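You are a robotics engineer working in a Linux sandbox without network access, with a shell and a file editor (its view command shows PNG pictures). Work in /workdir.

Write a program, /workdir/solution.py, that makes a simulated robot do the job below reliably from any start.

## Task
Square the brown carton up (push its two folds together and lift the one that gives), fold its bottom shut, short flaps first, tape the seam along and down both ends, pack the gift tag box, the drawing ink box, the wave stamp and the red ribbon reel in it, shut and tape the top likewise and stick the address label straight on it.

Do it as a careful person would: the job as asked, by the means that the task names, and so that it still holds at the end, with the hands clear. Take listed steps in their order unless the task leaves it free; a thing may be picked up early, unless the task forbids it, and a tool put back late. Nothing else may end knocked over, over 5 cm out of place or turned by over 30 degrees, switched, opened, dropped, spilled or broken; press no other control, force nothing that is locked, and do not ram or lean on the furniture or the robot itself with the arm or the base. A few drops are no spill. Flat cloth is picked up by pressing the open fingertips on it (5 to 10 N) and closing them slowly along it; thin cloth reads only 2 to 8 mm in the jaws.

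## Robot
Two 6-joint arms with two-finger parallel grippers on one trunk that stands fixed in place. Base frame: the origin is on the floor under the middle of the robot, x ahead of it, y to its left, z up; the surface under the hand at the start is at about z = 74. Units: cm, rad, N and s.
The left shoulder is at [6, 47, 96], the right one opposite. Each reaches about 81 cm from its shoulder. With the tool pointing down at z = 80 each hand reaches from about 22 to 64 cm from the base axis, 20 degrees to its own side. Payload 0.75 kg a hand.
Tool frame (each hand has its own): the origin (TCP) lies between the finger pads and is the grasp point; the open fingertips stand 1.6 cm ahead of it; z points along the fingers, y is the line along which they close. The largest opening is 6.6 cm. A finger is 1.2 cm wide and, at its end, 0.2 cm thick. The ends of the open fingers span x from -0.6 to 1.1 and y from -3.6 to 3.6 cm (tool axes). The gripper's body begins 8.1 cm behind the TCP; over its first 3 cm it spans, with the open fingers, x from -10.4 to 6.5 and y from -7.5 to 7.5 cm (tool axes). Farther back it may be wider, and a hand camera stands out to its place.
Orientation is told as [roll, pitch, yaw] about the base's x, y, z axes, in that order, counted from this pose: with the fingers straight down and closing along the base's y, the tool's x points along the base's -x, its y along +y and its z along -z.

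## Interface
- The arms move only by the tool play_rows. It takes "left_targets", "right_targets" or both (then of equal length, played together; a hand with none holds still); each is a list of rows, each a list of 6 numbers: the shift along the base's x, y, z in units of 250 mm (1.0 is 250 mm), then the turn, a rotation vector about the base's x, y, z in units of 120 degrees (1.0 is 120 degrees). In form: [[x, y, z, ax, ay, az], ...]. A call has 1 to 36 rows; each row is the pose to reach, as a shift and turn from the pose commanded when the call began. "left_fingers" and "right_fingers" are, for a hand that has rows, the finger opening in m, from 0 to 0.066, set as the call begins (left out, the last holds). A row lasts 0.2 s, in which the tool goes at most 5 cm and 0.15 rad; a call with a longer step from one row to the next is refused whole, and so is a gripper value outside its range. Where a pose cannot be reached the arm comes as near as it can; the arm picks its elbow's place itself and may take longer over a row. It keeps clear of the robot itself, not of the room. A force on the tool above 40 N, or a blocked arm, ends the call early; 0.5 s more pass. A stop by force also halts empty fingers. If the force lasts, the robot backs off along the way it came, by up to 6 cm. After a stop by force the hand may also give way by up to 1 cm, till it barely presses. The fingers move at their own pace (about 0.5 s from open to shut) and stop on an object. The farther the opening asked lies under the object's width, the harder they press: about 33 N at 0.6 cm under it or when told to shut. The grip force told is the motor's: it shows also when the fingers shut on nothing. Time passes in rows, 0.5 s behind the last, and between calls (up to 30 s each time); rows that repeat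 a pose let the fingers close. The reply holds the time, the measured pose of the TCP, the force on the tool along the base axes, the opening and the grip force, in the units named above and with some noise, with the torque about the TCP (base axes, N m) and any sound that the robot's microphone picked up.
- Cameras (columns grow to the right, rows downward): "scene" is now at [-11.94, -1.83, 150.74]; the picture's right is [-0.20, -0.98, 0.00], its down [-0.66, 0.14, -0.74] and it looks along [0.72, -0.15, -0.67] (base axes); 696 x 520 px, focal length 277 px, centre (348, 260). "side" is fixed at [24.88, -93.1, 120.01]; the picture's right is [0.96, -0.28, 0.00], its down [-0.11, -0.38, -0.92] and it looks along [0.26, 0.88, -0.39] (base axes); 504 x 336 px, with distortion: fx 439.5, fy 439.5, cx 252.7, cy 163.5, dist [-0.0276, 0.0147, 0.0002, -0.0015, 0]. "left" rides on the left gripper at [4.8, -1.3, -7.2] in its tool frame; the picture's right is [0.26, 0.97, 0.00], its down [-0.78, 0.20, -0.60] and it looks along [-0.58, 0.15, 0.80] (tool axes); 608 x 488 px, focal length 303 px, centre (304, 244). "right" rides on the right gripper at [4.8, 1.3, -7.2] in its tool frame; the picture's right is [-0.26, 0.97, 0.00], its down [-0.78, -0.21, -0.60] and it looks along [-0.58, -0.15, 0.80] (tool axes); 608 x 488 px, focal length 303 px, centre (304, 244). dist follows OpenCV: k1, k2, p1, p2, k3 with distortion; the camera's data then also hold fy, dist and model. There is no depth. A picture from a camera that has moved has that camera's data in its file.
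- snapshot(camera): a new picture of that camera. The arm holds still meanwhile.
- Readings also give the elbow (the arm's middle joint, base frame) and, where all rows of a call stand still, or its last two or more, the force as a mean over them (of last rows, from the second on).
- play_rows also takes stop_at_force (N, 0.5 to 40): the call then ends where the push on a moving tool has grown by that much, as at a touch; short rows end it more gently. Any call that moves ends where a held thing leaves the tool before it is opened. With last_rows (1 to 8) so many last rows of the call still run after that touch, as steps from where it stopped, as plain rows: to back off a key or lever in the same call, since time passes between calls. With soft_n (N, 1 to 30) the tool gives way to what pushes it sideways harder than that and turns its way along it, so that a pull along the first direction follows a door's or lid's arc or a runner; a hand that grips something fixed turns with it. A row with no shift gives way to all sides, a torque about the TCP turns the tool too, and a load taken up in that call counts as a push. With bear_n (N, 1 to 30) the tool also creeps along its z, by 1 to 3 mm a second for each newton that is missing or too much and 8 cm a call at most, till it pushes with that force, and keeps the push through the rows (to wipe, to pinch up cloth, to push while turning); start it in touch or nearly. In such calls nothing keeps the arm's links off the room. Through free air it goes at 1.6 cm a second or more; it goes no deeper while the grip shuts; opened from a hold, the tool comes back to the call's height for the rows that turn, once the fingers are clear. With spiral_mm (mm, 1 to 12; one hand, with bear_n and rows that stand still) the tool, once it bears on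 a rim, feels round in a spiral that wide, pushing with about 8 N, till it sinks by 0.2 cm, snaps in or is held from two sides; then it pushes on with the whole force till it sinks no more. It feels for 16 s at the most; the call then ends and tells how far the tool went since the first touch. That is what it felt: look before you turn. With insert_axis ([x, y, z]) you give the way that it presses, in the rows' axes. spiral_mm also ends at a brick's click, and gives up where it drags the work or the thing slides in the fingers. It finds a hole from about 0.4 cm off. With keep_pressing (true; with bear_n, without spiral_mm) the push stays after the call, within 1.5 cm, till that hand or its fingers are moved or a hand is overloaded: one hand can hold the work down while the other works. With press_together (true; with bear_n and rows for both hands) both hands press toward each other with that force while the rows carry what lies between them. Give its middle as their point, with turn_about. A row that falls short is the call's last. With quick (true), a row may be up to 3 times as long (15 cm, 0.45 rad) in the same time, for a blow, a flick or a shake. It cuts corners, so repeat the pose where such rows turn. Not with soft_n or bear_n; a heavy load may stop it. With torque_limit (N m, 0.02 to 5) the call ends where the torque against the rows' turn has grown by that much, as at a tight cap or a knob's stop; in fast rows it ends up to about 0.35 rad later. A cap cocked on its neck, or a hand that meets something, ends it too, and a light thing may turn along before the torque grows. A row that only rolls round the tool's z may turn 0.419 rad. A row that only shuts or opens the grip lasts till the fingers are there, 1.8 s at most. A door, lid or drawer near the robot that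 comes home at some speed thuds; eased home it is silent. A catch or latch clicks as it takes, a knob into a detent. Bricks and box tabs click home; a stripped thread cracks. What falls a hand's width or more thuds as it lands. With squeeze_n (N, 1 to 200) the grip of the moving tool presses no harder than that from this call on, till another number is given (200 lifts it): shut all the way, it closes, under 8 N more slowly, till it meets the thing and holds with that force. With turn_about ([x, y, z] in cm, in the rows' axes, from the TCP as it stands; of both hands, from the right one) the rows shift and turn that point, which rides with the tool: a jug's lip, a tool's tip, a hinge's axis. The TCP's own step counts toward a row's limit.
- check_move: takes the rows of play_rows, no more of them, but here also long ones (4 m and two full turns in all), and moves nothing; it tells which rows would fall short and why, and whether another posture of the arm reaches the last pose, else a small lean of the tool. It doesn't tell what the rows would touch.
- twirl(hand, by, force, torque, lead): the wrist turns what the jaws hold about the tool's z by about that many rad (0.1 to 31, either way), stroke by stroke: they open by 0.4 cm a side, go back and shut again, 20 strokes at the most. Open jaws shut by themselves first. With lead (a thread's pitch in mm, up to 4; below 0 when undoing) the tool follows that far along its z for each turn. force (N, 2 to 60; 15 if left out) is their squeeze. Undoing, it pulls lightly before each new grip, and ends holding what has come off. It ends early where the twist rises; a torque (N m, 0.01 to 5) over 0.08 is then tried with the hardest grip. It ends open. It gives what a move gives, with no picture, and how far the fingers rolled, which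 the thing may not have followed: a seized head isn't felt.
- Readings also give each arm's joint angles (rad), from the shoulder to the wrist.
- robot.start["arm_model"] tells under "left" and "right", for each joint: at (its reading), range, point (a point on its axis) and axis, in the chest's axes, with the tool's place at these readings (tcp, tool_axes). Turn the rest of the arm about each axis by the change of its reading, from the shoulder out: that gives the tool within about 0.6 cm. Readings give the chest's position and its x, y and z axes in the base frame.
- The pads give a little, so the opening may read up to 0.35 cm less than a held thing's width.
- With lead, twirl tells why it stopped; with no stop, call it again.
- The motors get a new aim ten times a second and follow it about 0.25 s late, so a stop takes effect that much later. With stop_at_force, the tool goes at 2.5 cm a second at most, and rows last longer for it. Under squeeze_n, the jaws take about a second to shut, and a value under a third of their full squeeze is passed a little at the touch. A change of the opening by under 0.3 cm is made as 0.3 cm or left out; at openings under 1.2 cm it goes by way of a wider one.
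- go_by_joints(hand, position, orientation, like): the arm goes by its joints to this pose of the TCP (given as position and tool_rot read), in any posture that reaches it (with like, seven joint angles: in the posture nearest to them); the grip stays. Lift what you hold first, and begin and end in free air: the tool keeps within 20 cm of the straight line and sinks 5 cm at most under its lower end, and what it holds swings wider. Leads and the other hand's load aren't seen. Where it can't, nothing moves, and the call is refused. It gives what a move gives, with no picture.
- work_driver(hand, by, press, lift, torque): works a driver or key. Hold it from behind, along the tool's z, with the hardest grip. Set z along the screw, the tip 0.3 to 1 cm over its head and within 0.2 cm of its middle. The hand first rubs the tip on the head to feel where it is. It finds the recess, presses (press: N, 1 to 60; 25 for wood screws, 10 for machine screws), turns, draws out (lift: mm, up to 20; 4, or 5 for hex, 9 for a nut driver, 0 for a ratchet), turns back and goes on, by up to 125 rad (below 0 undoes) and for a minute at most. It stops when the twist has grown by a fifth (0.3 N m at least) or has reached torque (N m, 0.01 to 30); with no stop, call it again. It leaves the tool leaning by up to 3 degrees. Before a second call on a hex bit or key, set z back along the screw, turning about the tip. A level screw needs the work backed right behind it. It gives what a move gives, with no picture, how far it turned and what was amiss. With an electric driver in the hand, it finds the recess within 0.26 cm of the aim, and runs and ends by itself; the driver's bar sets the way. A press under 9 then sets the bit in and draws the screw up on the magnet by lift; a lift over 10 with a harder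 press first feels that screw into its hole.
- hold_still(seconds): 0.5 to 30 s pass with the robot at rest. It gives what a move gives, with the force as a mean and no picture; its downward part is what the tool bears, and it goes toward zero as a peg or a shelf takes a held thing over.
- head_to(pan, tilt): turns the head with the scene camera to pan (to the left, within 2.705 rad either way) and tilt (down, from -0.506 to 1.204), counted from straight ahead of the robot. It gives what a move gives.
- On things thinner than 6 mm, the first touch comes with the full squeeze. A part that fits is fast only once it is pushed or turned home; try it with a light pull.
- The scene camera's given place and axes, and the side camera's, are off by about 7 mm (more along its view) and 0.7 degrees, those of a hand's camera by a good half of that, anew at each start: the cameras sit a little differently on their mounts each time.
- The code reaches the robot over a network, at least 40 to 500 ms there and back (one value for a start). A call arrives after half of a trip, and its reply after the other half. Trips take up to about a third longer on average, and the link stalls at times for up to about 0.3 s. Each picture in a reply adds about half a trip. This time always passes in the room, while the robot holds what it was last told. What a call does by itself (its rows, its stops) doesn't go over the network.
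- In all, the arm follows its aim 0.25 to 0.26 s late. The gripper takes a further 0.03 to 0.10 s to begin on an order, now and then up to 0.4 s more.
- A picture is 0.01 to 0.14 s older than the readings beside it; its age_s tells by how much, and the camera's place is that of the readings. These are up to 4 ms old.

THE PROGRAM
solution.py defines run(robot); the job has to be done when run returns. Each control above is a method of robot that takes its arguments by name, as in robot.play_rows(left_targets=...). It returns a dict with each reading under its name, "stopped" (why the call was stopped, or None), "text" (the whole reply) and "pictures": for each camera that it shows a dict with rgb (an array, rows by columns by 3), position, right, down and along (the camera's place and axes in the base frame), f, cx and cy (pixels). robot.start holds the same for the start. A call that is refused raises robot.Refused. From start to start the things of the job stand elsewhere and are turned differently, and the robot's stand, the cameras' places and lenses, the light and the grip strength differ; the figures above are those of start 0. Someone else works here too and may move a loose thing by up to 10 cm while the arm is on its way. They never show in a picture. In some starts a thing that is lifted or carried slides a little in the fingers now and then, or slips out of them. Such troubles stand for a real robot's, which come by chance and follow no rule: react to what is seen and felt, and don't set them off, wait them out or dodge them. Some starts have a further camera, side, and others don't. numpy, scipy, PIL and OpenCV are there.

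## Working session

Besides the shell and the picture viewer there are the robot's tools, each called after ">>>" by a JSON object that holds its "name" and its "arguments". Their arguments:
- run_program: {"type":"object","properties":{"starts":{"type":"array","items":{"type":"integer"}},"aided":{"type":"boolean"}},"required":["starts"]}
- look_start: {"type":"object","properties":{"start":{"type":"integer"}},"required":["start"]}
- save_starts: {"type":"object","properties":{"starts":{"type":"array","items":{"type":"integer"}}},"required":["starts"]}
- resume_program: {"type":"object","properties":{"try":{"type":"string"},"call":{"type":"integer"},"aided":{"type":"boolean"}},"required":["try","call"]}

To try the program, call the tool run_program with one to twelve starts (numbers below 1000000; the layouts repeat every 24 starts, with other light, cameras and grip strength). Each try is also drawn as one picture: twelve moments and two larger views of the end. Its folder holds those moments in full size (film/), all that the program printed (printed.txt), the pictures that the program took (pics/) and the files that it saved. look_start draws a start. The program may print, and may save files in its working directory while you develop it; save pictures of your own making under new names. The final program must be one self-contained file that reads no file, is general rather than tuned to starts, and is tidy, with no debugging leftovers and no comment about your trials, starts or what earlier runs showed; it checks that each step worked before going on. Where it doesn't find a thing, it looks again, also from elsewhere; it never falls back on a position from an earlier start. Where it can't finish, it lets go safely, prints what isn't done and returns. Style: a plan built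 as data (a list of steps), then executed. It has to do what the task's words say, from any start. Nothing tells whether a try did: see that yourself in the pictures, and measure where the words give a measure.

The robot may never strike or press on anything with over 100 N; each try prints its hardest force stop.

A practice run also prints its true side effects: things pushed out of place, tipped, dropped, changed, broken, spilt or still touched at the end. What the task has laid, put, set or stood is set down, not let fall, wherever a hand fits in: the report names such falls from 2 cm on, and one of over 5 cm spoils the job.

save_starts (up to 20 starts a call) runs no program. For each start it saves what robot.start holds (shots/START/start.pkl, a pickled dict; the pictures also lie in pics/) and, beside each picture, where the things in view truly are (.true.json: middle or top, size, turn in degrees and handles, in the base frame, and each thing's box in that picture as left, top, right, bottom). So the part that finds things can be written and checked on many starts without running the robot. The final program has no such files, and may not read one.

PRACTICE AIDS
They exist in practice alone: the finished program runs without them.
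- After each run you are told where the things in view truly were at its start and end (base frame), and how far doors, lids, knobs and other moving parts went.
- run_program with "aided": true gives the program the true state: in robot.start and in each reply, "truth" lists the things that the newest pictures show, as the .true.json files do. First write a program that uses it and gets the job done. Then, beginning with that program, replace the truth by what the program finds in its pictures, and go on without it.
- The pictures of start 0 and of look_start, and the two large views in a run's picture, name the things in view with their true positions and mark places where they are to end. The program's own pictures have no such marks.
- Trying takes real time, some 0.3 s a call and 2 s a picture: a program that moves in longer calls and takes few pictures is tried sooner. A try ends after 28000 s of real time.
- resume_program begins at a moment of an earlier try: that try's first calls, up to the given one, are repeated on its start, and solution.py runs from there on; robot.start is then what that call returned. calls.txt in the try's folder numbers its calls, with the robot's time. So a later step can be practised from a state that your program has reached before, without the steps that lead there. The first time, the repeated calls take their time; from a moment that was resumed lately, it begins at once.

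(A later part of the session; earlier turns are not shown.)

```bash
cd /workdir; cat src/c_vision.py src/d_things.py
```

```text
# ---------------------------------------------------------------- pictures

# Hues as (log red/green, log blue/green), counted from the hue of the table top.
HUES = {'card': (0.26, -0.30), 'cream': (0.12, -0.17), 'tape': (0.48, -0.85), 'yellow': (0.24, -1.15),
        'teal': (-0.70, 0.06), 'blue': (-0.48, 0.46), 'navy': (-0.20, 0.52), 'red': (1.10, 0.05)}


def ramp(values, low, high):
    return np.clip((values - low) / (high - low), 0, 1)


def sample(image, pixels):
    pixels = pixels.astype(np.float32)
    return cv2.remap(image, pixels[..., 0], pixels[..., 1], cv2.INTER_LINEAR, borderMode=cv2.BORDER_CONSTANT)


class Picture:
    """One picture, its camera's place, and how much each pixel looks like each paint."""

    def __init__(self, raw, known_table=None):
        self.eye = vec(*raw['position'])
        self.axes = Rotation.from_matrix(np.column_stack([raw['right'], raw['down'], raw['along']])).as_matrix()
        self.focal, self.centre = raw['f'], vec(raw['cx'], raw['cy'])
        self.rgb = cv2.GaussianBlur(np.asarray(raw['rgb'], np.float32), (0, 0), 0.6)
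        logs = np.log(self.rgb + 8)
        hue = np.dstack([logs[..., 0] - logs[..., 1], logs[..., 2] - logs[..., 1]])
        self.table = self._table_colour(hue) or known_table or (-0.055, -0.04, 160.0)
        self.hue = hue - np.float32(self.table[:2])
        self.light = self.rgb.max(2) / self.table[2]
        pale = np.linalg.norm(self.hue - np.float32([0.05, 0]), axis=2) < 0.17
        self.clear = 1 - ((self.light < 0.5) & pale | (self.light < 0.14)).astype(np.float32)
        self.paints = {}

    def _table_colour(self, hue):
        rows, cols = np.mgrid[0:hue.shape[0]:3, 0:hue.shape[1]:3].reshape(2, -1)
        x, y, _ = self.onto(np.column_stack([cols, rows]), TABLE).T
        hues, green = hue[rows, cols], self.rgb[rows, cols, 1]
        keep = (abs(x - 51) < 17) & (abs(y + 40) < 56) & (green > 70) & (abs(hues - [-0.06, -0.045]).max(1) < 0.11)
        if keep.sum() < 300:
            return None
        hues, green = hues[keep], green[keep]
        middle = np.median(hues, 0)
        for radius in (0.05, 0.035, 0.03):
            near = np.linalg.norm(hues - middle, axis=1) < max(radius, np.linalg.norm(hues - middle, axis=1).min() + 0.01)
            middle = np.median(hues[near], 0)
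        return float(middle[0]), float(middle[1]), float(np.percentile(green[near], 80))

    def hidden_only_by(self, parts):
        """Take dark places outside these convex parts for shadows, not for the robot."""
        self.clear = np.maximum(self.clear, 1 - stencil([self.project(part) for part in parts], self.clear.shape))

    def project(self, points):
        local = (points - self.eye) @ self.axes
        return local[..., :2] / np.maximum(local[..., 2:], 0.5) * self.focal + self.centre

    def onto(self, pixels, z):
        """Where the rays through these pixels meet a level plane."""
        rays = np.column_stack([(pixels - self.centre) / self.focal, np.ones(len(pixels))]) @ self.axes.T
        return self.eye + rays * ((z - self.eye[2]) / np.minimum(rays[:, 2:], -1e-3))

    def paint(self, names):
        """From 0 to 1 for each pixel: does it bear one of these paints?"""
        if names == 'robot':
            return ramp(self.light, 0.5, 0.27)
        if names not in self.paints:
            self.paints[names] = (np.max([self._likeness(name) for name in names.split()], 0) * self.clear).astype(np.float32)
        return self.paints[names]

    def _likeness(self, name):
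        red, blue = self.hue[..., 0], self.hue[..., 1]
        if name == 'white':
            bright = np.maximum(ramp(self.light, 1.12, 1.3), ramp(red, 0.025, 0.06) * ramp(self.light, 0.55, 0.75))
            return bright * (abs(red - 0.06) < 0.16) * (abs(blue - 0.02) < 0.1)
        if name == 'table':
            return ramp(np.hypot(red, blue), 0.07, 0.035) * (self.light < 1.25)
        size = math.hypot(*HUES[name])
        a, b = vec(*HUES[name]) / size
        along, across = (red * a + blue * b) / size, abs(red * b - blue * a)
        likeness = ramp(along, 0.15, 0.85) * ramp(across - 0.22 * along * size, 0.09, 0.04)
        if name == 'tape':
            likeness *= ramp(along, 0.55, 0.7)
        if name == 'cream':
            likeness *= ramp(self.light, 0.95, 1.15) * ramp(along, 1.9, 1.5)
        return likeness

    def top_view(self, image, middle, reach, z, cell):
        """A square of a level plane as seen from above; rows run along x and columns along y."""
        steps = np.arange(-round(reach / cell), round(reach / cell) + 1) * cell
        x, y = np.meshgrid(middle[0] + steps, middle[1] + steps, indexing='ij')
        return sample(image, self.project(np.dstack([x, y, np.full_like(x, z)])))


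# A shape is a function from a vector of parameters to a list of (paints, corners of a convex part).
# The first of a part's paints is the one that tells it from other things.  A part without paints only hides others.

def stencil(outlines, size):
    mask = np.zeros(size, np.uint8)
    for outline in outlines:
        hull = cv2.convexHull(np.clip(outline * 16, -1e6, 1e6).astype(np.int32))
        cv2.fillConvexPoly(mask, hull, 1, shift=4)
    return mask


def search(picture, shape, guess, reach, turns):
    """Slide a shape's outline over the table for each turn; its parameters begin with x, y and yaw."""
    guess = np.array(guess, float)
    corners = np.vstack([part for _, part in shape(guess)])
    z = corners[:, 2].mean()
    radius = np.linalg.norm(picture.onto(picture.project(corners), z)[:, :2] - guess[:2], axis=1).max() * 1.15 + 2
    cell = float(np.clip(radius / 30, 0.25, 0.6))
    half = round(min(radius, 45) / cell)
    views = {}
    best = (-9.0, guess)
    for turn in turns:
        trial = guess + np.eye(len(guess))[2] * turn
        parts, score, area = shape(trial), 0, 0
        for names in {names for names, _ in parts}:
            if names not in views:
                views[names] = [picture.top_view(image, guess, half * cell + reach, z, cell)
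                                for image in (picture.paint(names), picture.paint(names.split()[0]), picture.clear)]
            like, key, clear = views[names]
            flat = [(picture.onto(picture.project(p), z)[:, :2] - guess[:2])[:, ::-1] / cell + half for n, p in parts if n == names]
            inside = stencil(flat, (2 * half + 1,) * 2).astype(np.float32)
            around = cv2.dilate(inside, np.ones((9, 9))) - inside
            score = score + cv2.matchTemplate(0.6 * like + 1.4 * key - 0.5 * clear - 0.2, inside, cv2.TM_CCORR)
            score = score - 0.6 * cv2.matchTemplate(like, around, cv2.TM_CCORR)
            area += inside.sum()
        row, col = np.unravel_index(score.argmax(), score.shape)
        if score[row, col] / max(area, 1) > best[0]:
            trial[:2] += (vec(row, col) - (score.shape[0] - 1) / 2) * cell
            best = (score[row, col] / max(area, 1), trial)
    return best[1]


def outline_samples(picture, parts):
    """Points on the outline of each paint: two corner numbers, the share between them, the outward normal."""
    pixels = [picture.project(part) for _, part in parts]
    hulls = [cv2.convexHull(p.astype(np.float32), returnPoints=False)[:, 0] for p in pixels]
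    sides = []
    for p, hull in zip(pixels, hulls):
        along = np.roll(p[hull], -1, 0) - p[hull]
        length = np.linalg.norm(along, axis=1) + 1e-9
        sides.append((length, along[:, ::-1] * [1, -1] / length[:, None]))
    spacing = max(1.2, sum(length.clip(0, 900).sum() for length, _ in sides) / (250 * len(parts) ** 0.5))
    samples, first = {}, 0
    for k, ((names, _), p, hull, (length, normals)) in enumerate(zip(parts, pixels, hulls, sides)):
        counts = np.round(length.clip(0, 900) / spacing).astype(int)
        side = np.repeat(np.arange(len(hull)), counts)
        share = (np.arange(len(side)) - np.repeat(np.cumsum(counts) - counts, counts) + 0.5) / counts[side]
        a, b = hull[side], np.roll(hull, -1)[side]
        beyond = p[a] + (p[b] - p[a]) * share[:, None] + normals[side] * 0.7
        free = np.full(len(side), bool(names))
        for j, (other, _) in enumerate(parts):
            if j != k and other in (names, ''):
                free &= (np.einsum('sij,ij->si', beyond[:, None] - pixels[j][hulls[j]], sides[j][1]) > 0).any(1)
        samples.setdefault(names, []).append(np.column_stack([a + first, b + first, share, normals[side]])[free])
        first += len(p)
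    return {names: np.vstack(rows) for names, rows in samples.items()}


def on_outline(pixels, rows):
    a, b = pixels[rows[:, 0].astype(int)], pixels[rows[:, 1].astype(int)]
    return a + (b - a) * rows[:, 2:3]


def best_shift(picture, parts, names, reach):
    """The level shift at which the parts' outline parts a paint from the rest best, and the contrast there."""
    corners = np.vstack([part for _, part in parts])
    rows = outline_samples(picture, parts)[names]
    if len(rows) < 8:
        return NONE, 0.0
    steps = np.arange(-reach, reach + 0.01, 0.15)
    shifts = np.array([(x, y, 0) for x in steps for y in steps])
    points = on_outline(picture.project(corners), rows) + (picture.project(corners[0] + shifts) - picture.project(corners[0]))[:, None]
    inside, outside, farther = (sample(picture.paint(names), points + rows[:, 3:] * by).mean(1) for by in (-1.3, 1.3, 4))
    contrast = inside - 0.6 * outside - 0.4 * farther
    best = (contrast - 0.1 * (shifts ** 2).sum(1) / reach ** 2).argmax()
    return shifts[best], float(contrast[best])


def edge_offsets(picture, names, points, normals, width, on_dark):
    """How far along each normal the paint ends (nan where it does not), and whether that place is in plain view."""
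    steps = np.arange(-width - 2, width + 2.01, 0.5)
    line = points[:, None] + normals[:, None] * steps[:, None]
    like, rgb, clear = (sample(image, line) for image in (picture.paint(names), picture.rgb, picture.clear))
    drop = like[:, :-8] - like[:, 8:]
    slope = np.linalg.norm(rgb[:, 3:-5] - rgb[:, 5:-3], axis=2)
    strength = slope * ramp(drop, 0.25, 0.7) * np.exp(-0.4 * (steps[4:-4] / width) ** 2)
    rows = np.arange(len(points))
    peak = strength[:, 1:-1].argmax(1) + 1
    before, top, after = (strength[rows, peak + k] for k in (-1, 0, 1))
    offset = steps[4:-4][peak] + 0.5 * np.clip((before - after) / np.minimum(2 * (before - 2 * top + after), -1e-6), -0.5, 0.5)
    found = (top > 2) & (drop[rows, peak] > 0.35)
    middle = len(steps) // 2
    shown = (clear[:, middle - 4] > 0.5) | (names == 'robot')
    if not on_dark:
        found &= clear[rows, peak + 8] > 0.5
        shown &= clear[:, middle + 4] > 0.5
    return np.where(found, offset, np.nan), shown


def band_offset(picture, paint, point, across, width):
    """How far across from a point the middle of a painted band lies; None unless it is seen in its full width."""
    steps = np.arange(-width / 2 - 4, width / 2 + 4, 0.1)
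    like = sample(picture.paint(paint), picture.project(point + steps[:, None] * across)[None])[0]
    for first, last in steps[np.flatnonzero(np.diff(np.r_[0, like[1:-1] > 0.5, 0]))].reshape(-1, 2):
        if abs(last - first - width) < 0.8:
            return (first + last) / 2 + 0.05
    return None


@dataclass
class Fit:
    values: np.ndarray
    edges: float
    fill: float
    shown: float

    @property
    def good(self):
        return self.edges > 0.5 and self.fill > 0.4 and self.shown > 0.3


def adjust(sights, guess, spread, slacks, on_dark=False):
    """Move outlines onto the edges in pictures.  sights: (picture, shape) pairs with common parameters.

    spread: how far each parameter may be from the guess; slacks: how far off the edges are looked for, round by round.
    Returns the parameters and, for each sight, the shares of its outline that lie on edges and in plain view.
    """
    guess, spread = np.array(guess, float), np.array(spread, float)
    units = np.diag(spread)[spread > 0]
    step = np.zeros(len(units))
    for slack in slacks:
        values, tables, shown = guess + step @ units, [], []
        for picture, shape in sights:
            table, plain = edge_table(picture, shape, values, units, slack, on_dark)
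            tables.append(table)
            shown.append(plain)
        table = np.vstack(tables)
        if len(table) < 8:
            return values, [(0.0, 0.0)] * len(sights)
        (offsets, fine, width), slopes = table[:, :3].T, table[:, 3:]
        change = np.zeros_like(step)
        for _ in range(6):
            weight = 1 / (1 + ((offsets - slopes @ change) / np.maximum(0.6 * fine, width * 0.35)) ** 2) ** 2 / (2 * fine) ** 2
            change = np.linalg.solve(slopes.T * weight @ slopes + np.eye(len(step)), slopes.T * weight @ offsets - step)
        step = step + change
    hits = [(abs(table[:, 0] - table[:, 3:] @ change) < 1.2 * table[:, 1]).sum() for table in tables]
    return guess + step @ units, [(min(1.0, count / max(sum(plain), 8)), float(np.mean(plain))) for count, plain in zip(hits, shown)]


def edge_table(picture, shape, values, units, slack, on_dark):
    """For each point of an outline with an edge near it: the edge's offset, its sharpness and the width searched, in pixels,
    then how the point moves with each parameter.  Also, for all points, whether they are in plain view."""
    parts = shape(values)
    scale = picture.focal / norm(parts[0][1].mean(0) - picture.eye)
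    fine = max(1.0, 0.12 * scale)
    width = round(max(2 * fine, slack * scale))
    pixels, *nudged = (picture.project(np.vstack([part for _, part in shape(values + 1e-3 * unit)])) for unit in [0, *units])
    found, shown = [np.zeros((0, 6))], [False]
    for names, rows in outline_samples(picture, parts).items():
        if len(rows):
            offset, plain = edge_offsets(picture, names, on_outline(pixels, rows), rows[:, 3:], width, on_dark)
            found.append(np.column_stack([rows, offset])[np.isfinite(offset)])
            shown += list(plain)
    rows = np.vstack(found)
    slopes = [(on_outline(moved - pixels, rows) * rows[:, 3:5]).sum(1) * 1e3 for moved in nudged]
    return np.column_stack([rows[:, 5], np.full((len(rows), 2), (fine, width)), *slopes]), shown


def refine(picture, shape, guess, spread, slack=1.5, on_dark=False):
    """Fit one shape to one picture."""
    values, [(edges, shown)] = adjust([(picture, shape)], guess, spread, slack * vec(1, 1, 0.6, 0.4, 0.25, 0.15), on_dark)
    parts, like, area = shape(values), 0.0, 1e-6
    for names in {names for names, _ in parts if names}:
        inside = stencil([picture.project(p) for n, p in parts if n == names], picture.clear.shape)
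        like += (picture.paint(names) * inside).sum()
        area += (np.maximum(picture.clear, names == 'robot') * inside).sum()
    return Fit(values, edges, float(like / area), shown)


def locate(picture, shape, guess, reach, turns, spread, on_dark=False):
    """Search for a shape within reach of a guess, then fit it."""
    rough = search(picture, shape, guess, reach, turns)
    if norm(rough[:2] - guess[:2]) > 3:
        rough = search(picture, shape, rough, 3, np.array(turns) - (rough[2] - guess[2]))
    return refine(picture, shape, rough, spread, on_dark=on_dark)

# ---------------------------------------------------------------- the things of the job

LENGTH, WIDTH, BOARD, FLAP = 20.0, 14.0, 0.35, 7.05
LONG_HINGE, SHORT_HINGE = 5.07, 4.68
LABEL_HEIGHT = 81.5


@dataclass(frozen=True)
class Goods:
    name: str
    size: tuple
    paints: str
    period: int
    depth: float


GIFT = Goods('gift tag box', (9.0, 5.2, 3.0), 'teal white', 180, 1.9)
INK = Goods('drawing ink box', (4.2, 4.2, 5.5), 'yellow navy', 90, 2.4)
STAMP = Goods('wave stamp', (6.4, 4.0, 2.7), 'cream card', 180, 1.7)
REEL = Goods('red ribbon reel', (5.2, 5.2, 2.4), 'red white', 15, 1.6)
GOODS = (GIFT, INK, STAMP, REEL)


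def placed(points, values, z=0.0):
    return points @ yawed(values[2]).T + vec(values[0], values[1], z)


def goods_shape(goods):
    """Parameters: x, y, yaw, height of the foot."""
    a, b, c = goods.size
    body = drum(0, 0, a / 2, (0, c)) if goods is REEL else cuboid((-a / 2, a / 2), (-b / 2, b / 2), (0, c))
    return lambda values: [(goods.paints, placed(body, values, values[3]))]


def label_shape(values):
    """Parameters: x, y, heading of the long side, height."""
    return [('white', placed(cuboid((-5.7, 5.7), (-3.8, 3.8), (0,)), values, values[3]))]


GUN_PARTS = [('blue', cuboid((-6.55, 6.55), (-1.05, 1.05), (-1.4, 1.4))), ('tape blue', drum(12.45, 2.7, 5.3, (-2.5, 2.5))),
             ('blue navy', drum(12.45, 2.7, 3.6, (2.5,)))]
GUN_MIDDLE = TABLE + 2.9


def gun_shape(values):
    """The tape gun on its side.  Parameters: x, y, heading and height of the handle."""
    return [(names, placed(part, values, values[3])) for names, part in GUN_PARTS]


FINGER_END = cuboid((-0.3, 0.85), (0, 0.2), (TIP,))
FINGERTIP = [('robot', np.vstack([FINGER_END, cuboid((-0.65, 1.55), (0, 1.26), (-1.5,))]))]
FINGER = [('robot', np.vstack([FINGER_END, cuboid((-2.1, 1.95), (0.85, 2.4), (-3.6,))])),
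          ('', np.vstack([cuboid((-2.2, 2.1), (0.5, 2.5), (-3.5,)), cuboid((-2.2, 2.4), (0, 3.2), (-7,))]))]
HAND_BODY = [cuboid((-2.4, 2.4), (-8, 8), (-7, -10)), cuboid((3, 7), (-3.2, 3.2), (-6.5, -10.5)),
             cuboid((-10.4, 3), (-3, 3), (-9.5, -WRIST))]


def hand_shape(axes, width, from_afar):
    """The fingers as the scene camera or the hand's own camera sees them.  Parameters: the TCP."""
    parts = [(names, (part + vec(0, width / 2, 0)) * (1, side, 1)) for names, part in (FINGER if from_afar else FINGERTIP) for side in (1, -1)]
    parts += [('', part) for part in HAND_BODY if from_afar]
    return lambda values: [(names, values + part @ axes.T) for names, part in parts]


def panel(a, b, across, outward):
    return np.array([p + q + r for p in (a, b) for q in (NONE, across) for r in (NONE, outward * BOARD)])


def tube_shape(values):
    """The carton on its side.  Parameters: x, y of the lower wall, heading of the flaps, angle of the side walls, height."""
    lean = vec(0, -cosd(values[3]), sind(values[3])) * WIDTH + UP * 0.1
    left, right = vec(0, LENGTH / 2, BOARD), vec(0, -LENGTH / 2, BOARD)
    outward = np.cross(lean, vec(1, 0, 0)) / WIDTH
    walls = [(left, right, -UP, LONG_HINGE), (left + lean, right + lean, UP, LONG_HINGE),
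             (left, left + lean, outward, SHORT_HINGE), (right, right + lean, -outward, SHORT_HINGE)]
    return [('card', placed(panel(a - vec(hinge + FLAP, 0, 0), b - vec(hinge + FLAP, 0, 0), vec(2 * (hinge + FLAP), 0, 0), n), values, values[4]))
            for a, b, n, hinge in walls]


def box_shape(middle_height):
    """The standing carton.  Parameters: x, y, heading of its length, skew, then how far the upper flaps
    are folded in: left and right long flap, front and back short flap."""
    def shape(values):
        along, across = vec(1, 0, 0), vec(sind(values[3]), cosd(values[3]), 0)
        sides = [(across * sign * WIDTH / 2, along * LENGTH, vec(0, sign, 0), LONG_HINGE) for sign in (1, -1)]
        sides += [(along * sign * LENGTH / 2, across * WIDTH, np.cross(across, UP) * sign, SHORT_HINGE) for sign in (1, -1)]
        parts = [panel(-along * LENGTH / 2 - across * WIDTH / 2, along * LENGTH / 2 - across * WIDTH / 2, across * WIDTH, UP)
                 + UP * (TABLE - middle_height)] if middle_height < TABLE + FLAP else []
        for (middle, span, outward, hinge), fold in zip(sides, values[4:8]):
            a, b = middle - span / 2 + UP * hinge, middle + span / 2 + UP * hinge
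            parts.append(panel(a, b, UP * (TABLE - middle_height - hinge), outward))
            parts.append(panel(a, b, (UP * cosd(fold) - outward * sind(fold)) * FLAP, outward * cosd(fold) + UP * sind(fold)))
        return [('card', placed(part, values, middle_height)) for part in parts]
    return shape
```

```bash
cd /workdir; cat src/e_job.py src/z_plan.py; cat dev/harness.py
```

```text
# ---------------------------------------------------------------- looking

HEAD = dict(pan=-0.3, tilt=0.9)
PARK = {'left': (vec(31, 27, 103), aim(-30, 15)), 'right': (vec(34, -52, 103), aim(0, 15))}
LOW_FLOOR = 83.0


def remounted(view, mount):
    """A camera's (eye, axes), shifted and turned on its mount."""
    return view[0] + view[1] @ mount[:3], view[1] @ exp_rot(np.radians(mount[3:]))


def carried(view, first, last):
    """A camera's (eye, axes) after the hand that bears it has gone from one pose to another."""
    turn = last[1] @ first[1].T
    return last[0] + turn @ (view[0] - first[0]), turn @ view[1]


class Job(Motion):
    """The robot with all that it has found out so far."""

    def __init__(self, robot):
        super().__init__(robot)
        self.table_colours = {}
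        self.mounts = dict.fromkeys(('scene', *HANDS), np.zeros(6))
        self.places, self.held = dict.fromkeys(GOODS), dict.fromkeys(HANDS)
        self.edge = self.label = self.gun = self.gun_home = self.gun_hold = self.tube = self.box = None
        self.floor = LOW_FLOOR

    def look(self, camera='scene'):
        picture = Picture(self.robot.snapshot(camera=camera)['pictures'][camera], self.table_colours.get(camera))
        self.table_colours[camera] = picture.table
        picture.eye, picture.axes = remounted((picture.eye, picture.axes), self.mounts[camera])
        if camera in HANDS:
            arm = self.arms[camera]
            picture.eye, picture.axes = carried((picture.eye + arm.offset, picture.axes), arm.as_read(arm.joints), arm.pose)
            finger = np.vstack([cuboid((-0.7, 1.2), (-0.4, 0.6), (2.0,)), cuboid((-2.5, 2.6), (-1.2, 4.5), (-5,))]) + vec(0, arm.width / 2, 0)
            picture.hidden_only_by([arm.pose[0] + (finger * (1, side, 1)) @ arm.pose[1].T for side in (1, -1)])
        return picture

    def park(self, *hands):
        hands = [hand for hand in hands or HANDS if gap(self.arms[hand].goal, PARK[hand])[0] > 1.5]
        if hands:
            self.travel({hand: PARK[hand] for hand in hands}, self.floor)

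    def align(self, *hands):
        """Bring hands to where they are meant to be, by their readings and by where the scene camera sees their fingers."""
        self.settle(*hands)
        picture, goals = self.look(), {hand: self.arms[hand].goal for hand in hands}
        for arm in map(self.arms.get, hands):
            shape = hand_shape(arm.pose[1], arm.width, from_afar=True)
            shift, contrast = best_shift(picture, shape(arm.pose[0]), 'robot', 1.5)
            fit = refine(picture, shape, arm.pose[0] + shift, (0.5, 0.5, 0), slack=0.7)
            log('align', arm.name, fit.values - arm.pose[0], round(contrast * 100), round(fit.edges * 100), round(fit.fill * 100))
            if contrast > 0.5 and fit.edges > 0.7 and fit.fill > 0.35:
                arm.seen_off(0.6 * (fit.values - arm.pose[0]))
        if any(gap(self.arms[hand].goal, goals[hand])[0] > 0.01 for hand in hands):
            self.move(goals, speed=5)


def front_edge(picture):
    """The x at which the table top begins."""
    xs, ys = np.meshgrid(np.arange(20, 46, 0.25), np.arange(-60, 15, 1.0), indexing='ij')
    top = sample(picture.paint('table'), picture.project(np.dstack([xs, ys, np.full_like(xs, TABLE)]))) > 0.5
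    begins = np.array([top[i:i + 8].all(0) & ~top[i - 1] for i in range(4, len(top) - 8)])
    votes = np.convolve(begins.sum(1), np.ones(5), 'same')
    if votes.max() < 8:
        raise Trouble("the table's edge is not to be seen")
    return float(xs[4 + votes.argmax(), 0])


def find_goods(picture, goods, guess, reach):
    fit = locate(picture, goods_shape(goods), guess, reach, range(0, goods.period, 15), (2, 2, 15 * (goods is not REEL), 0))
    if picture.eye[2] < 115:
        fit = refine(picture, goods_shape(goods), fit.values, (1, 1, 8 * (goods is not REEL), 0.4), slack=0.7)
    return fit.values if fit.good else None


def find_gun(picture, guess, reach):
    fit = locate(picture, gun_shape, np.append(guess, GUN_MIDDLE), reach, range(-45, 46, 5), (2, 2, 6, 0))
    if picture.eye[2] < 115:
        fit = refine(picture, gun_shape, fit.values, (1, 1, 4, 0.5), slack=0.8)
    return fit.values[:3] if fit.good else None


def find_label(picture, guess, reach):
    fit = locate(picture, label_shape, guess, reach, range(-45, 46, 5), (2, 2, 8, 0), on_dark=True)
    return fit.values if fit.good and fit.edges > 0.7 else None


def find_flat_carton(picture):
    fit = locate(picture, tube_shape, vec(48, -14, 0, 2, TABLE), 18, range(-50, 51, 5), (2, 2, 6, 0, 0))
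    return fit.values if fit.good else None


def views(job):
    """Pictures of the table from one place after the other."""
    job.park()
    yield job.look()
    for hand, x, y in (('left', 42, 10), ('right', 44, -50), ('right', 52, -20), ('left', 50, 20), ('right', 42, -78)):
        heading = heading_of(vec(x, y, 0) - job.arms[hand].shoulder)
        job.travel({hand: (vec(x, y, 102), aim(heading, 10))}, job.floor, {hand: WIDEST})
        yield job.look(hand)
        yield job.look()
        job.park()


def survey(job):
    job.edge = job.tube = job.gun = job.label = None
    job.places = dict.fromkeys(GOODS)
    for picture in views(job):
        job.edge = job.edge or front_edge(picture)
        if job.tube is None:
            job.tube = find_flat_carton(picture)
        if job.gun is None:
            job.gun = find_gun(picture, vec(44, -52, 5), 16)
        if job.label is None:
            job.label = find_label(picture, vec(61, 9, 0, LABEL_HEIGHT), 12)
        for goods in GOODS:
            if job.places[goods] is None:
                job.places[goods] = find_goods(picture, goods, vec(48, 0, 0, TABLE), 28)
        if all(found is not None for found in (job.tube, job.gun, job.label, *job.places.values())):
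            return
    raise Trouble('not all things are to be seen')


# ---------------------------------------------------------------- calibration

# The joints read off in patterns that nearly cancel at the fingertips, and a little each by itself.
MISREADINGS = np.radians([(-1.1, 0, 0, 3.5, 0, 0), (0, 0.4, -0.6, 0, 1.7, 0), (0, 0, 0, 0, 0, 2.2), *np.eye(6)[:3] * 0.35])
# Where the hands look from: x, y, z, heading, tilt.
LOOKOUTS = {'left': [(38, 8, 99, -35, 0), (38, -3, 95, -60, 20), (46, 6, 94, -90, 32), (30, -2, 95, -20, 20)],
            'right': [(38, -28, 99, 45, -5), (32, -24, 96, 0, 15), (46, -42, 95, 90, 25), (44, -12, 95, 55, 10)]}
# The unknowns: the three cameras' mounts, the two arms' misreadings, then the shift and turn of each thing.
MOUNT, MISREAD, THINGS = {'scene': slice(0, 6), 'left': slice(6, 12), 'right': slice(12, 18)}, {'left': slice(18, 24), 'right': slice(24, 30)}, 30


def sight(picture, camera, parts_of, arm=None):
    """A picture, and parts as it shows them if the unknowns have given values.  arm: the one that has carried the camera there."""
    joints, pose = (arm.joints, arm.pose) if arm else (None, None)
    ahead = [((part - picture.eye) @ picture.axes[:, 2]).min() > 3 for _, part in parts_of(np.zeros(60))]

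    def shape(unknowns):
        eye, axes = remounted((picture.eye, picture.axes), unknowns[MOUNT[camera]])
        if arm:
            eye, axes = carried((eye, axes), pose, arm.chain(joints + unknowns[MISREAD[camera]] @ MISREADINGS)[0])
        return [(names, picture.eye + (part - eye) @ axes @ picture.axes.T) for names, part in itertools.compress(parts_of(unknowns), ahead)]
    return picture, shape


def calibrate(job):
    """Find the things, and from how all cameras see them, how the joints misread and how the cameras sit."""
    job.robot.head_to(**HEAD)
    job.take_stock()
    survey(job)
    things = [(tube_shape, job.tube), (label_shape, job.label)] + [(goods_shape(goods), job.places[goods]) for goods in GOODS]

    def table_top(unknowns):
        return [part for (shape, place), by in zip(things, unknowns[THINGS:].reshape(-1, 3)) for part in shape(np.append(place[:3] + by, place[3:]))]

    job.park()
    sights = [sight(job.look(), 'scene', table_top)]
    for hand, arm in job.arms.items():
        for x, y, z, heading, tilt in LOOKOUTS[hand]:
            job.travel({hand: (vec(x, y, z), aim(heading, tilt))}, LOW_FLOOR + 5, {hand: WIDEST})
            job.stay([hand], 1)
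            picture = job.look(hand)
            sights.append(sight(picture, hand, table_top, arm))
        fingers = hand_shape(arm.pose[1], arm.width, from_afar=False)(arm.pose[0])
        sights.append(sight(picture, hand, lambda _, parts=fingers: parts))
        job.park()
    spread = np.r_[0.5, 0.5, 1, 0.5, 0.5, 0.5, np.tile((0.3, 0.3, 0.5, 0.3, 0.3, 0.3), 2), np.ones(12), np.tile((3, 3, 5), len(things))]
    unknowns, shares = adjust(sights, 0 * spread, spread, (8, 6, 5, 4, 3, 2, 1.2, 0.7, 0.4, 0.2))
    for camera in job.mounts:
        job.mounts[camera] = job.mounts[camera] + unknowns[MOUNT[camera]]
    for hand, arm in job.arms.items():
        change = unknowns[MISREAD[hand]] @ MISREADINGS
        arm.misread, arm.joints = arm.misread + change, arm.joints + change
        arm.pose = arm.chain(arm.joints)[0]
    job.take_stock()
    log('calib', *[np.degrees(arm.misread) for arm in job.arms.values()], [round(edges * 100) for edges, _ in shares])
    if np.median([edges for edges, _ in shares]) < 0.6:
        raise Trouble('the pictures do not agree')
    survey(job)


# ---------------------------------------------------------------- the plan

ATTEMPTS = 4
PLAN = [
    ('find the things and calibrate the arms', calibrate),
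    ('move the tape gun aside', park_gun),
    ('move the near goods aside', move_aside, ('right',)),
    ('lay the flat carton out', lay_out_carton),
    ('move the other goods aside', move_aside, HANDS),
    ('square the carton up', square_carton),
    ('stand it on its top flaps', stand_up),
    ('turn its ends to the hands', bring_box, -14.5, -70, 1),
    ('fold the short bottom flaps', fold_short_flaps),
    ('turn its sides to the hands', bring_box, -9, -29, 1),
    ('fold the long bottom flaps', fold_long_flaps),
    ('tape the bottom', tape_seam),
    ('lay the tape gun aside', park_gun),
    ('check the bottom tape', check_tape, park_gun),
    ('slide the carton between the hands', slide_box, -15, -3),
    ('turn it over', turn_over),
    ('spread its long flaps', spread_flaps),
    ('pack the gift tag box', pack, GIFT, 4.7, 2.8, 25, 2),
    ('pack the drawing ink box', pack, INK, 0, -3.7, 0, 0),
    ('pack the wave stamp', pack, STAMP, -4, 2.8, -22, 0),
    ('pack the red ribbon reel', pack, REEL, 0, 3.2, 0, 0),
    ('turn its ends to the hands again', bring_box, -14.5, 110, 3),
    ('fold the short top flaps', fold_short_flaps),
    ('turn its sides to the hands again', bring_box, -9, -29, 1),
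    ('fold the long top flaps', fold_long_flaps),
    ('tape the top', tape_seam),
    ('put the tape gun back', return_gun),
    ('check the top tape', check_tape, return_gun),
    ('slide the carton away from the label feeder', drag_box, -16, -29),
    ('take the address label', take_label),
    ('lay the label on the top', lay_label),
    ('press the label down', press_label),
    ('check the label with the hands clear', check_label),
]


def note_loss(job, hand):
    """What a hand held has slipped out: it is to be looked for."""
    arm = job.arms[hand]
    if job.held[hand]:
        job.places[job.held[hand][0]] = None
    else:
        job.gun = vec(*(arm.pose[0] - gun_axes(job) @ job.gun_hold[0])[:2], heading_of(gun_axes(job)[:, 0]))
    arm.load = job.held[hand] = None


def recover(job):
    """Let go of the carton, bring both hands into free air and set down the goods that they hold."""
    job.stay(HANDS, 4, push=dict.fromkeys(HANDS, NONE))
    for hand, arm in job.arms.items():
        arm.bearing = NONE
        if arm.load is not None and arm.width < 1.2:
            note_loss(job, hand)
        if arm.load is None and arm.width > 0.1 and arm.squeeze > 4:
            job.grip(hand, arm.width + 1.5)
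        if arm.load is None and arm.goal[0][2] < job.floor:
            job.shift(hand, UP * 2 - arm.goal[1][:, 2] * 2, speed=6)
    job.lift(HANDS, job.floor + 2)
    job.take_stock()
    for hand in HANDS:
        if job.held[hand]:
            set_down(job, hand)


def leave_off(job):
    if job.right.load is not None:
        return_gun(job)
    job.park()


def attempt(job, what, act, *arguments):
    try:
        act(job, *arguments)
        return True
    except (Trouble, job.robot.Refused) as trouble:
        print(f'Trouble in "{what}": {trouble}')
        return False


def execute(job, plan):
    for number, step in enumerate(plan):
        for _ in range(ATTEMPTS):
            if attempt(job, *step):
                break
            any(attempt(job, 'recover', recover) for _ in range(ATTEMPTS))
        else:
            attempt(job, 'leave off', leave_off)
            print('Not done:', '; '.join(what for what, *_ in plan[number:]))
            return
    print('All steps are done.')


def run(robot):
    execute(Job(robot), PLAN)


# ================= DEV HARNESS =================
import glob, pickle, os, traceback
np.set_printoptions(precision=1, suppress=True, linewidth=170)
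STOP = None; FROM = None; EXTRA = None; QUIET = True
def freeze(o):
    if isinstance(o, Goods): return ('#goods', o.name)
    if isinstance(o, dict): return ('#dict', [(freeze(k), freeze(v)) for k, v in o.items()])
    if isinstance(o, (list, tuple, set)): return ('#' + type(o).__name__, [freeze(v) for v in o])
    if type(o).__name__ in globals() and hasattr(o, '__dict__'): return ('#obj', type(o).__name__, freeze(o.__dict__))
    return o
def thaw(o):
    if not isinstance(o, tuple): return o
    if o[0] == '#goods': return next(g for g in globals().values() if isinstance(g, Goods) and g.name == o[1])
    if o[0] == '#dict': return {thaw(k): thaw(v) for k, v in o[1]}
    if o[0] == '#obj':
        x = object.__new__(globals()[o[1]]); x.__dict__.update(thaw(o[2])); return x
    return {'#list': list, '#tuple': tuple, '#set': set}[o[0]](thaw(v) for v in o[1])
class Spy:
    def __init__(s, robot):
        s.r = robot; s.start = robot.start; s.Refused = robot.Refused; s.n = 0; s.t = robot.start['t']; s.pics = 0
        s.truth = {t['name']: t for t in robot.start.get('truth', [])}; s.fresh = {}; s.shots = []; s.job = None; s.step = ''; s.pending = None
    def __getattr__(s, name):
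        def call(**k):
            if s.pending:
                n, st, hs = s.pending; s.pending = None
                open('trace.txt', 'a').write(re.sub(r' +', ' ', f'{n} {s.t:.0f} ' + '>'.join(st[-3:]) + ''.join(f' {h[0].upper()} {a.goal[0]} d{a.pose[0] - a.goal[0]} F{np.round(a.force)} w{a.width}' for h in hs for a in [s.job.arms[h]])).replace('[ ', '[').replace('. ', ' ').replace('.]', ']') + '\n')
            r = getattr(s.r, name)(**k); s.n += 1; s.t = r.get('t', s.t)
            if name == 'play_rows':
                s.pending = (s.n, [f.name for f in traceback.extract_stack()[:-1] if f.name not in ('go', 'run', 'execute', '<module>', '_run_code', '_run_module_as_main', 'play', '_play_till_stop', 'call')], [h for h in HANDS if h + '_targets' in k])
            if r.get('stopped'): log('STOP', r['stopped'][:120])
            odd = [x for x in r if not x.startswith(('left_', 'right_', 'chest', 'head')) and not x.startswith(('stops so', 'stopped in', 'taken')) and 'joints allow' not in x and x not in ('t', 'stopped', 'text', 'pictures', 'truth', 'heard')]
            if odd: log('ODD', s.n, name, {x: str(r[x])[:150] for x in odd})
            open('text.txt', 'a').write(f'#{s.n} {name} ' + r.get('text', '')[:1500] + '\n')
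            if r.get('heard') and 'rip' not in r['heard'] or 'snap' in str(r.get('heard')): log('heard', r['heard'])
            if name == 'snapshot':
                s.pics += 1; s.fresh = {t['name']: t for t in r.get('truth', [])}; s.truth.update(s.fresh)
                raw = {a: b for a, b in r['pictures'][k['camera']].items() if a != 'rgb'}
                s.shots.append(dict(n=s.n, t=s.t, step=s.step, camera=k['camera'], raw=raw, truth=s.fresh, job=state(s.job)))
                pickle.dump(s.shots, open('shots.pkl', 'wb'))
            return r
        return call
_print = print
def print(*a):
    _print(' '.join(map(str, a))[:110])
def state(job): return freeze({k: v for k, v in job.__dict__.items() if k != 'robot'})
def log(*a):
    t = ' '.join([f'{SPY.t:.0f}'] + [str(np.round(x, 1) if isinstance(x, (float, np.ndarray)) else x) for x in a])
    t = re.sub(r' +', ' ', t).replace('[ ', '[').replace(' ]', ']')
    open('log.txt', 'a').write(t + '\n')
    if not QUIET: print(t)
def true_carton(T=None):
    T = {k[13:]: v for k, v in (SPY.fresh if T is None else T).items() if k.startswith('brown carton')}
    a = [T[k]['now'] for k in ('left wall', 'right wall') if k in T] + [180 - T[k]['now'] for k in ('back wall',) if k in T]
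    th = math.radians(a[0]) if a else math.pi / 2
    e = vec(math.cos(th), -math.sin(th), 0); n = vec(math.sin(th), math.cos(th), 0)
    mid = {'front': -7 * e + vec(0, .175, 0), 'back': 7 * e - vec(0, .175, 0), 'left': vec(-10, 0, 0) - .175 * n, 'right': vec(10, 0, 0) + .175 * n}
    P = []
    for k, t in T.items():
        w = k.split()
        if k == '': P.append((mid['front'], t['centre']))
        elif k.endswith('wall'): P.append((mid[w[0]], t['centre']))
        elif k.endswith('flap'): P.append((mid[w[0]] + UP * (5.07 if w[0] in ('front', 'back') else 4.68) * (1 if w[1] == 'top' else -1), t['pivot']))
    if len(P) < 3: return None
    A = np.array([p[0] for p in P]); B = np.array([p[1] for p in P], float)
    K = Rotation.align_vectors(B - B.mean(0), A - A.mean(0))[0].as_matrix(); c = B.mean(0) - K @ A.mean(0)
    return c, K, math.degrees(th), {''.join(x[0] for x in k.split()[:2]): round(t['now']) for k, t in sorted(T.items()) if k.endswith('flap')}
def tc(tag='', snap=False):
    if snap: SPY.snapshot(camera='scene')
    r = true_carton()
    if r: log(tag, 'TRUE c', r[0], 'ex', round(heading_of(r[1][:, 0]), 1), 'ez', str(np.round(r[1][:, 2], 2).tolist()), 'th', round(r[2]), ' '.join(f'{k}{v}' for k, v in r[3].items() if abs(v) > 4))
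def ti(name):
    t = SPY.fresh.get(name)
    return (vec(*t['centre']), t['yaw'], t.get('tilt')) if t else None
def true_gun(T, near):
    t = T.get('blue tape gun')
    if not t: return None
    H = vec(*t['handles'][0]); d = vec(*t['centre']) - H
    def res(x):
        G = exp_rot(x)
        return [*(G @ vec(9.37, 1.8, 0) - d) * 5, math.degrees(math.acos(np.clip(G[2, 2], -1, 1))) - t['tilt'], wrap(heading_of(G[:, 0]) - t['yaw']) * math.hypot(G[0, 0], G[1, 0]) * .5]
    return H, exp_rot(least_squares(res, log_rot(near)).x)
def tg(*fit):
    job = SPY.job; box = job.box; G = job.right.pose[1] @ job.gun_hold[1].T; t = true_gun(SPY.fresh, G); c = true_carton(); B = np.array([box.along, box.across, UP])
    o = ['gun est', B @ (on_gun(job, ROLLER) - box.top), 'bank', round(math.degrees(G[2, 2]))]
    if t and c:
        ex = c[1][:, 0] * np.sign(c[1][:, 0] @ box.along); B = np.array([ex, np.cross(UP, ex), UP])
        o += ['TRUE', B @ (t[0] + t[1] @ ROLLER - c[0] - UP * 5.25), 'bank', round(math.degrees(t[1][2, 2])), 'yaw', round(math.degrees(t[1][:, 2] @ ex)), 'lean', round(math.degrees(math.atan2(t[1][:, 0] @ ex, -t[1][2, 0])))]
    log(*o, 'F', np.round(B @ job.right.force), *fit)
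def arms(tag='', hands=HANDS):
    log(tag, *[x for h in hands for a in [SPY.job.arms[h]] for x in (h[0].upper(), a.pose[0], 'd', a.pose[0] - a.goal[0], 'F', np.round(a.force), 'w', a.width)])
def run(robot):
    global SPY
    SPY = Spy(robot); job = SPY.job = Job(SPY); first = 0; saved = []
    if robot.start['t'] > 0:
        for f in sorted(glob.glob('/workdir/runs/*/steps.pkl'), reverse=True):
            hit = [e for e in pickle.load(open(f, 'rb')) if -6 < e['t'] - SPY.t < 0.06 and all(abs(e['p'][h] - job.arms[h].joints).max() < 0.006 for h in HANDS if len(e['p'][h]) == 6) and len(e['p']['left']) == 6]
            if hit:
                e = hit[-1]
                if FROM: e = ([x for x in hit if x['next'] == FROM] or hit)[0]
                job.__dict__.update(thaw(e['job'])); job.left, job.right = job.arms['left'], job.arms['right']; SPY.n = e['n']
                for a in job.arms.values():
                    for k, v in Arm(a.name).__dict__.items(): a.__dict__.setdefault(k, v)
                name = FROM or e['next']; first = [p[0] for p in PLAN].index(name) if name else len(PLAN); print('resumed', f[14:17], name); break
        else: print('NO STATE'); return
    def wrapped(i, what, act):
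        def go(job, *a):
            SPY.step = what
            try: act(job, *a)
            except (Trouble, robot.Refused) as e:
                log('TROUBLE in', what, ':', str(e)[:150], [f.name + ':' + str(f.lineno) for f in traceback.extract_tb(e.__traceback__)[1:4]]); raise
            saved.append(dict(t=SPY.t, n=SPY.n, p={h: job.arms[h].joints - job.arms[h].misread for h in HANDS}, job=state(job), next=PLAN[i + 1][0] if i + 1 < len(PLAN) else None))
            pickle.dump(saved, open('steps.pkl', 'wb')); log(f'#{SPY.n} {what}')
        return go
    last = [p[0] for p in PLAN].index(STOP) + 1 if STOP else len(PLAN)
    execute(job, [(p[0], wrapped(i, p[0], p[1]), *p[2:]) for i, p in enumerate(PLAN)][first:last])
    if EXTRA and 'hands clear' in SPY.step: EXTRA(job)
    print('pictures', SPY.pics, 'last step:', SPY.step, SPY.n)
def inspect(job):
    b = job.box
    if b is None: return
    try:
        for hand, pose in (('right', (b.top + b.along * 16 + UP * 12 - b.across * 6, aim(b.heading + 150, 15))), ('right', (b.top - b.along * 3 + UP * 13, aim(b.heading + 60, 5)))):
            job.travel({hand: pose}, job.floor, {hand: WIDEST}); job.look(hand); log('label', ti('address label')); tc()
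        job.park()
    except Trouble as e: log('inspect', e)
```

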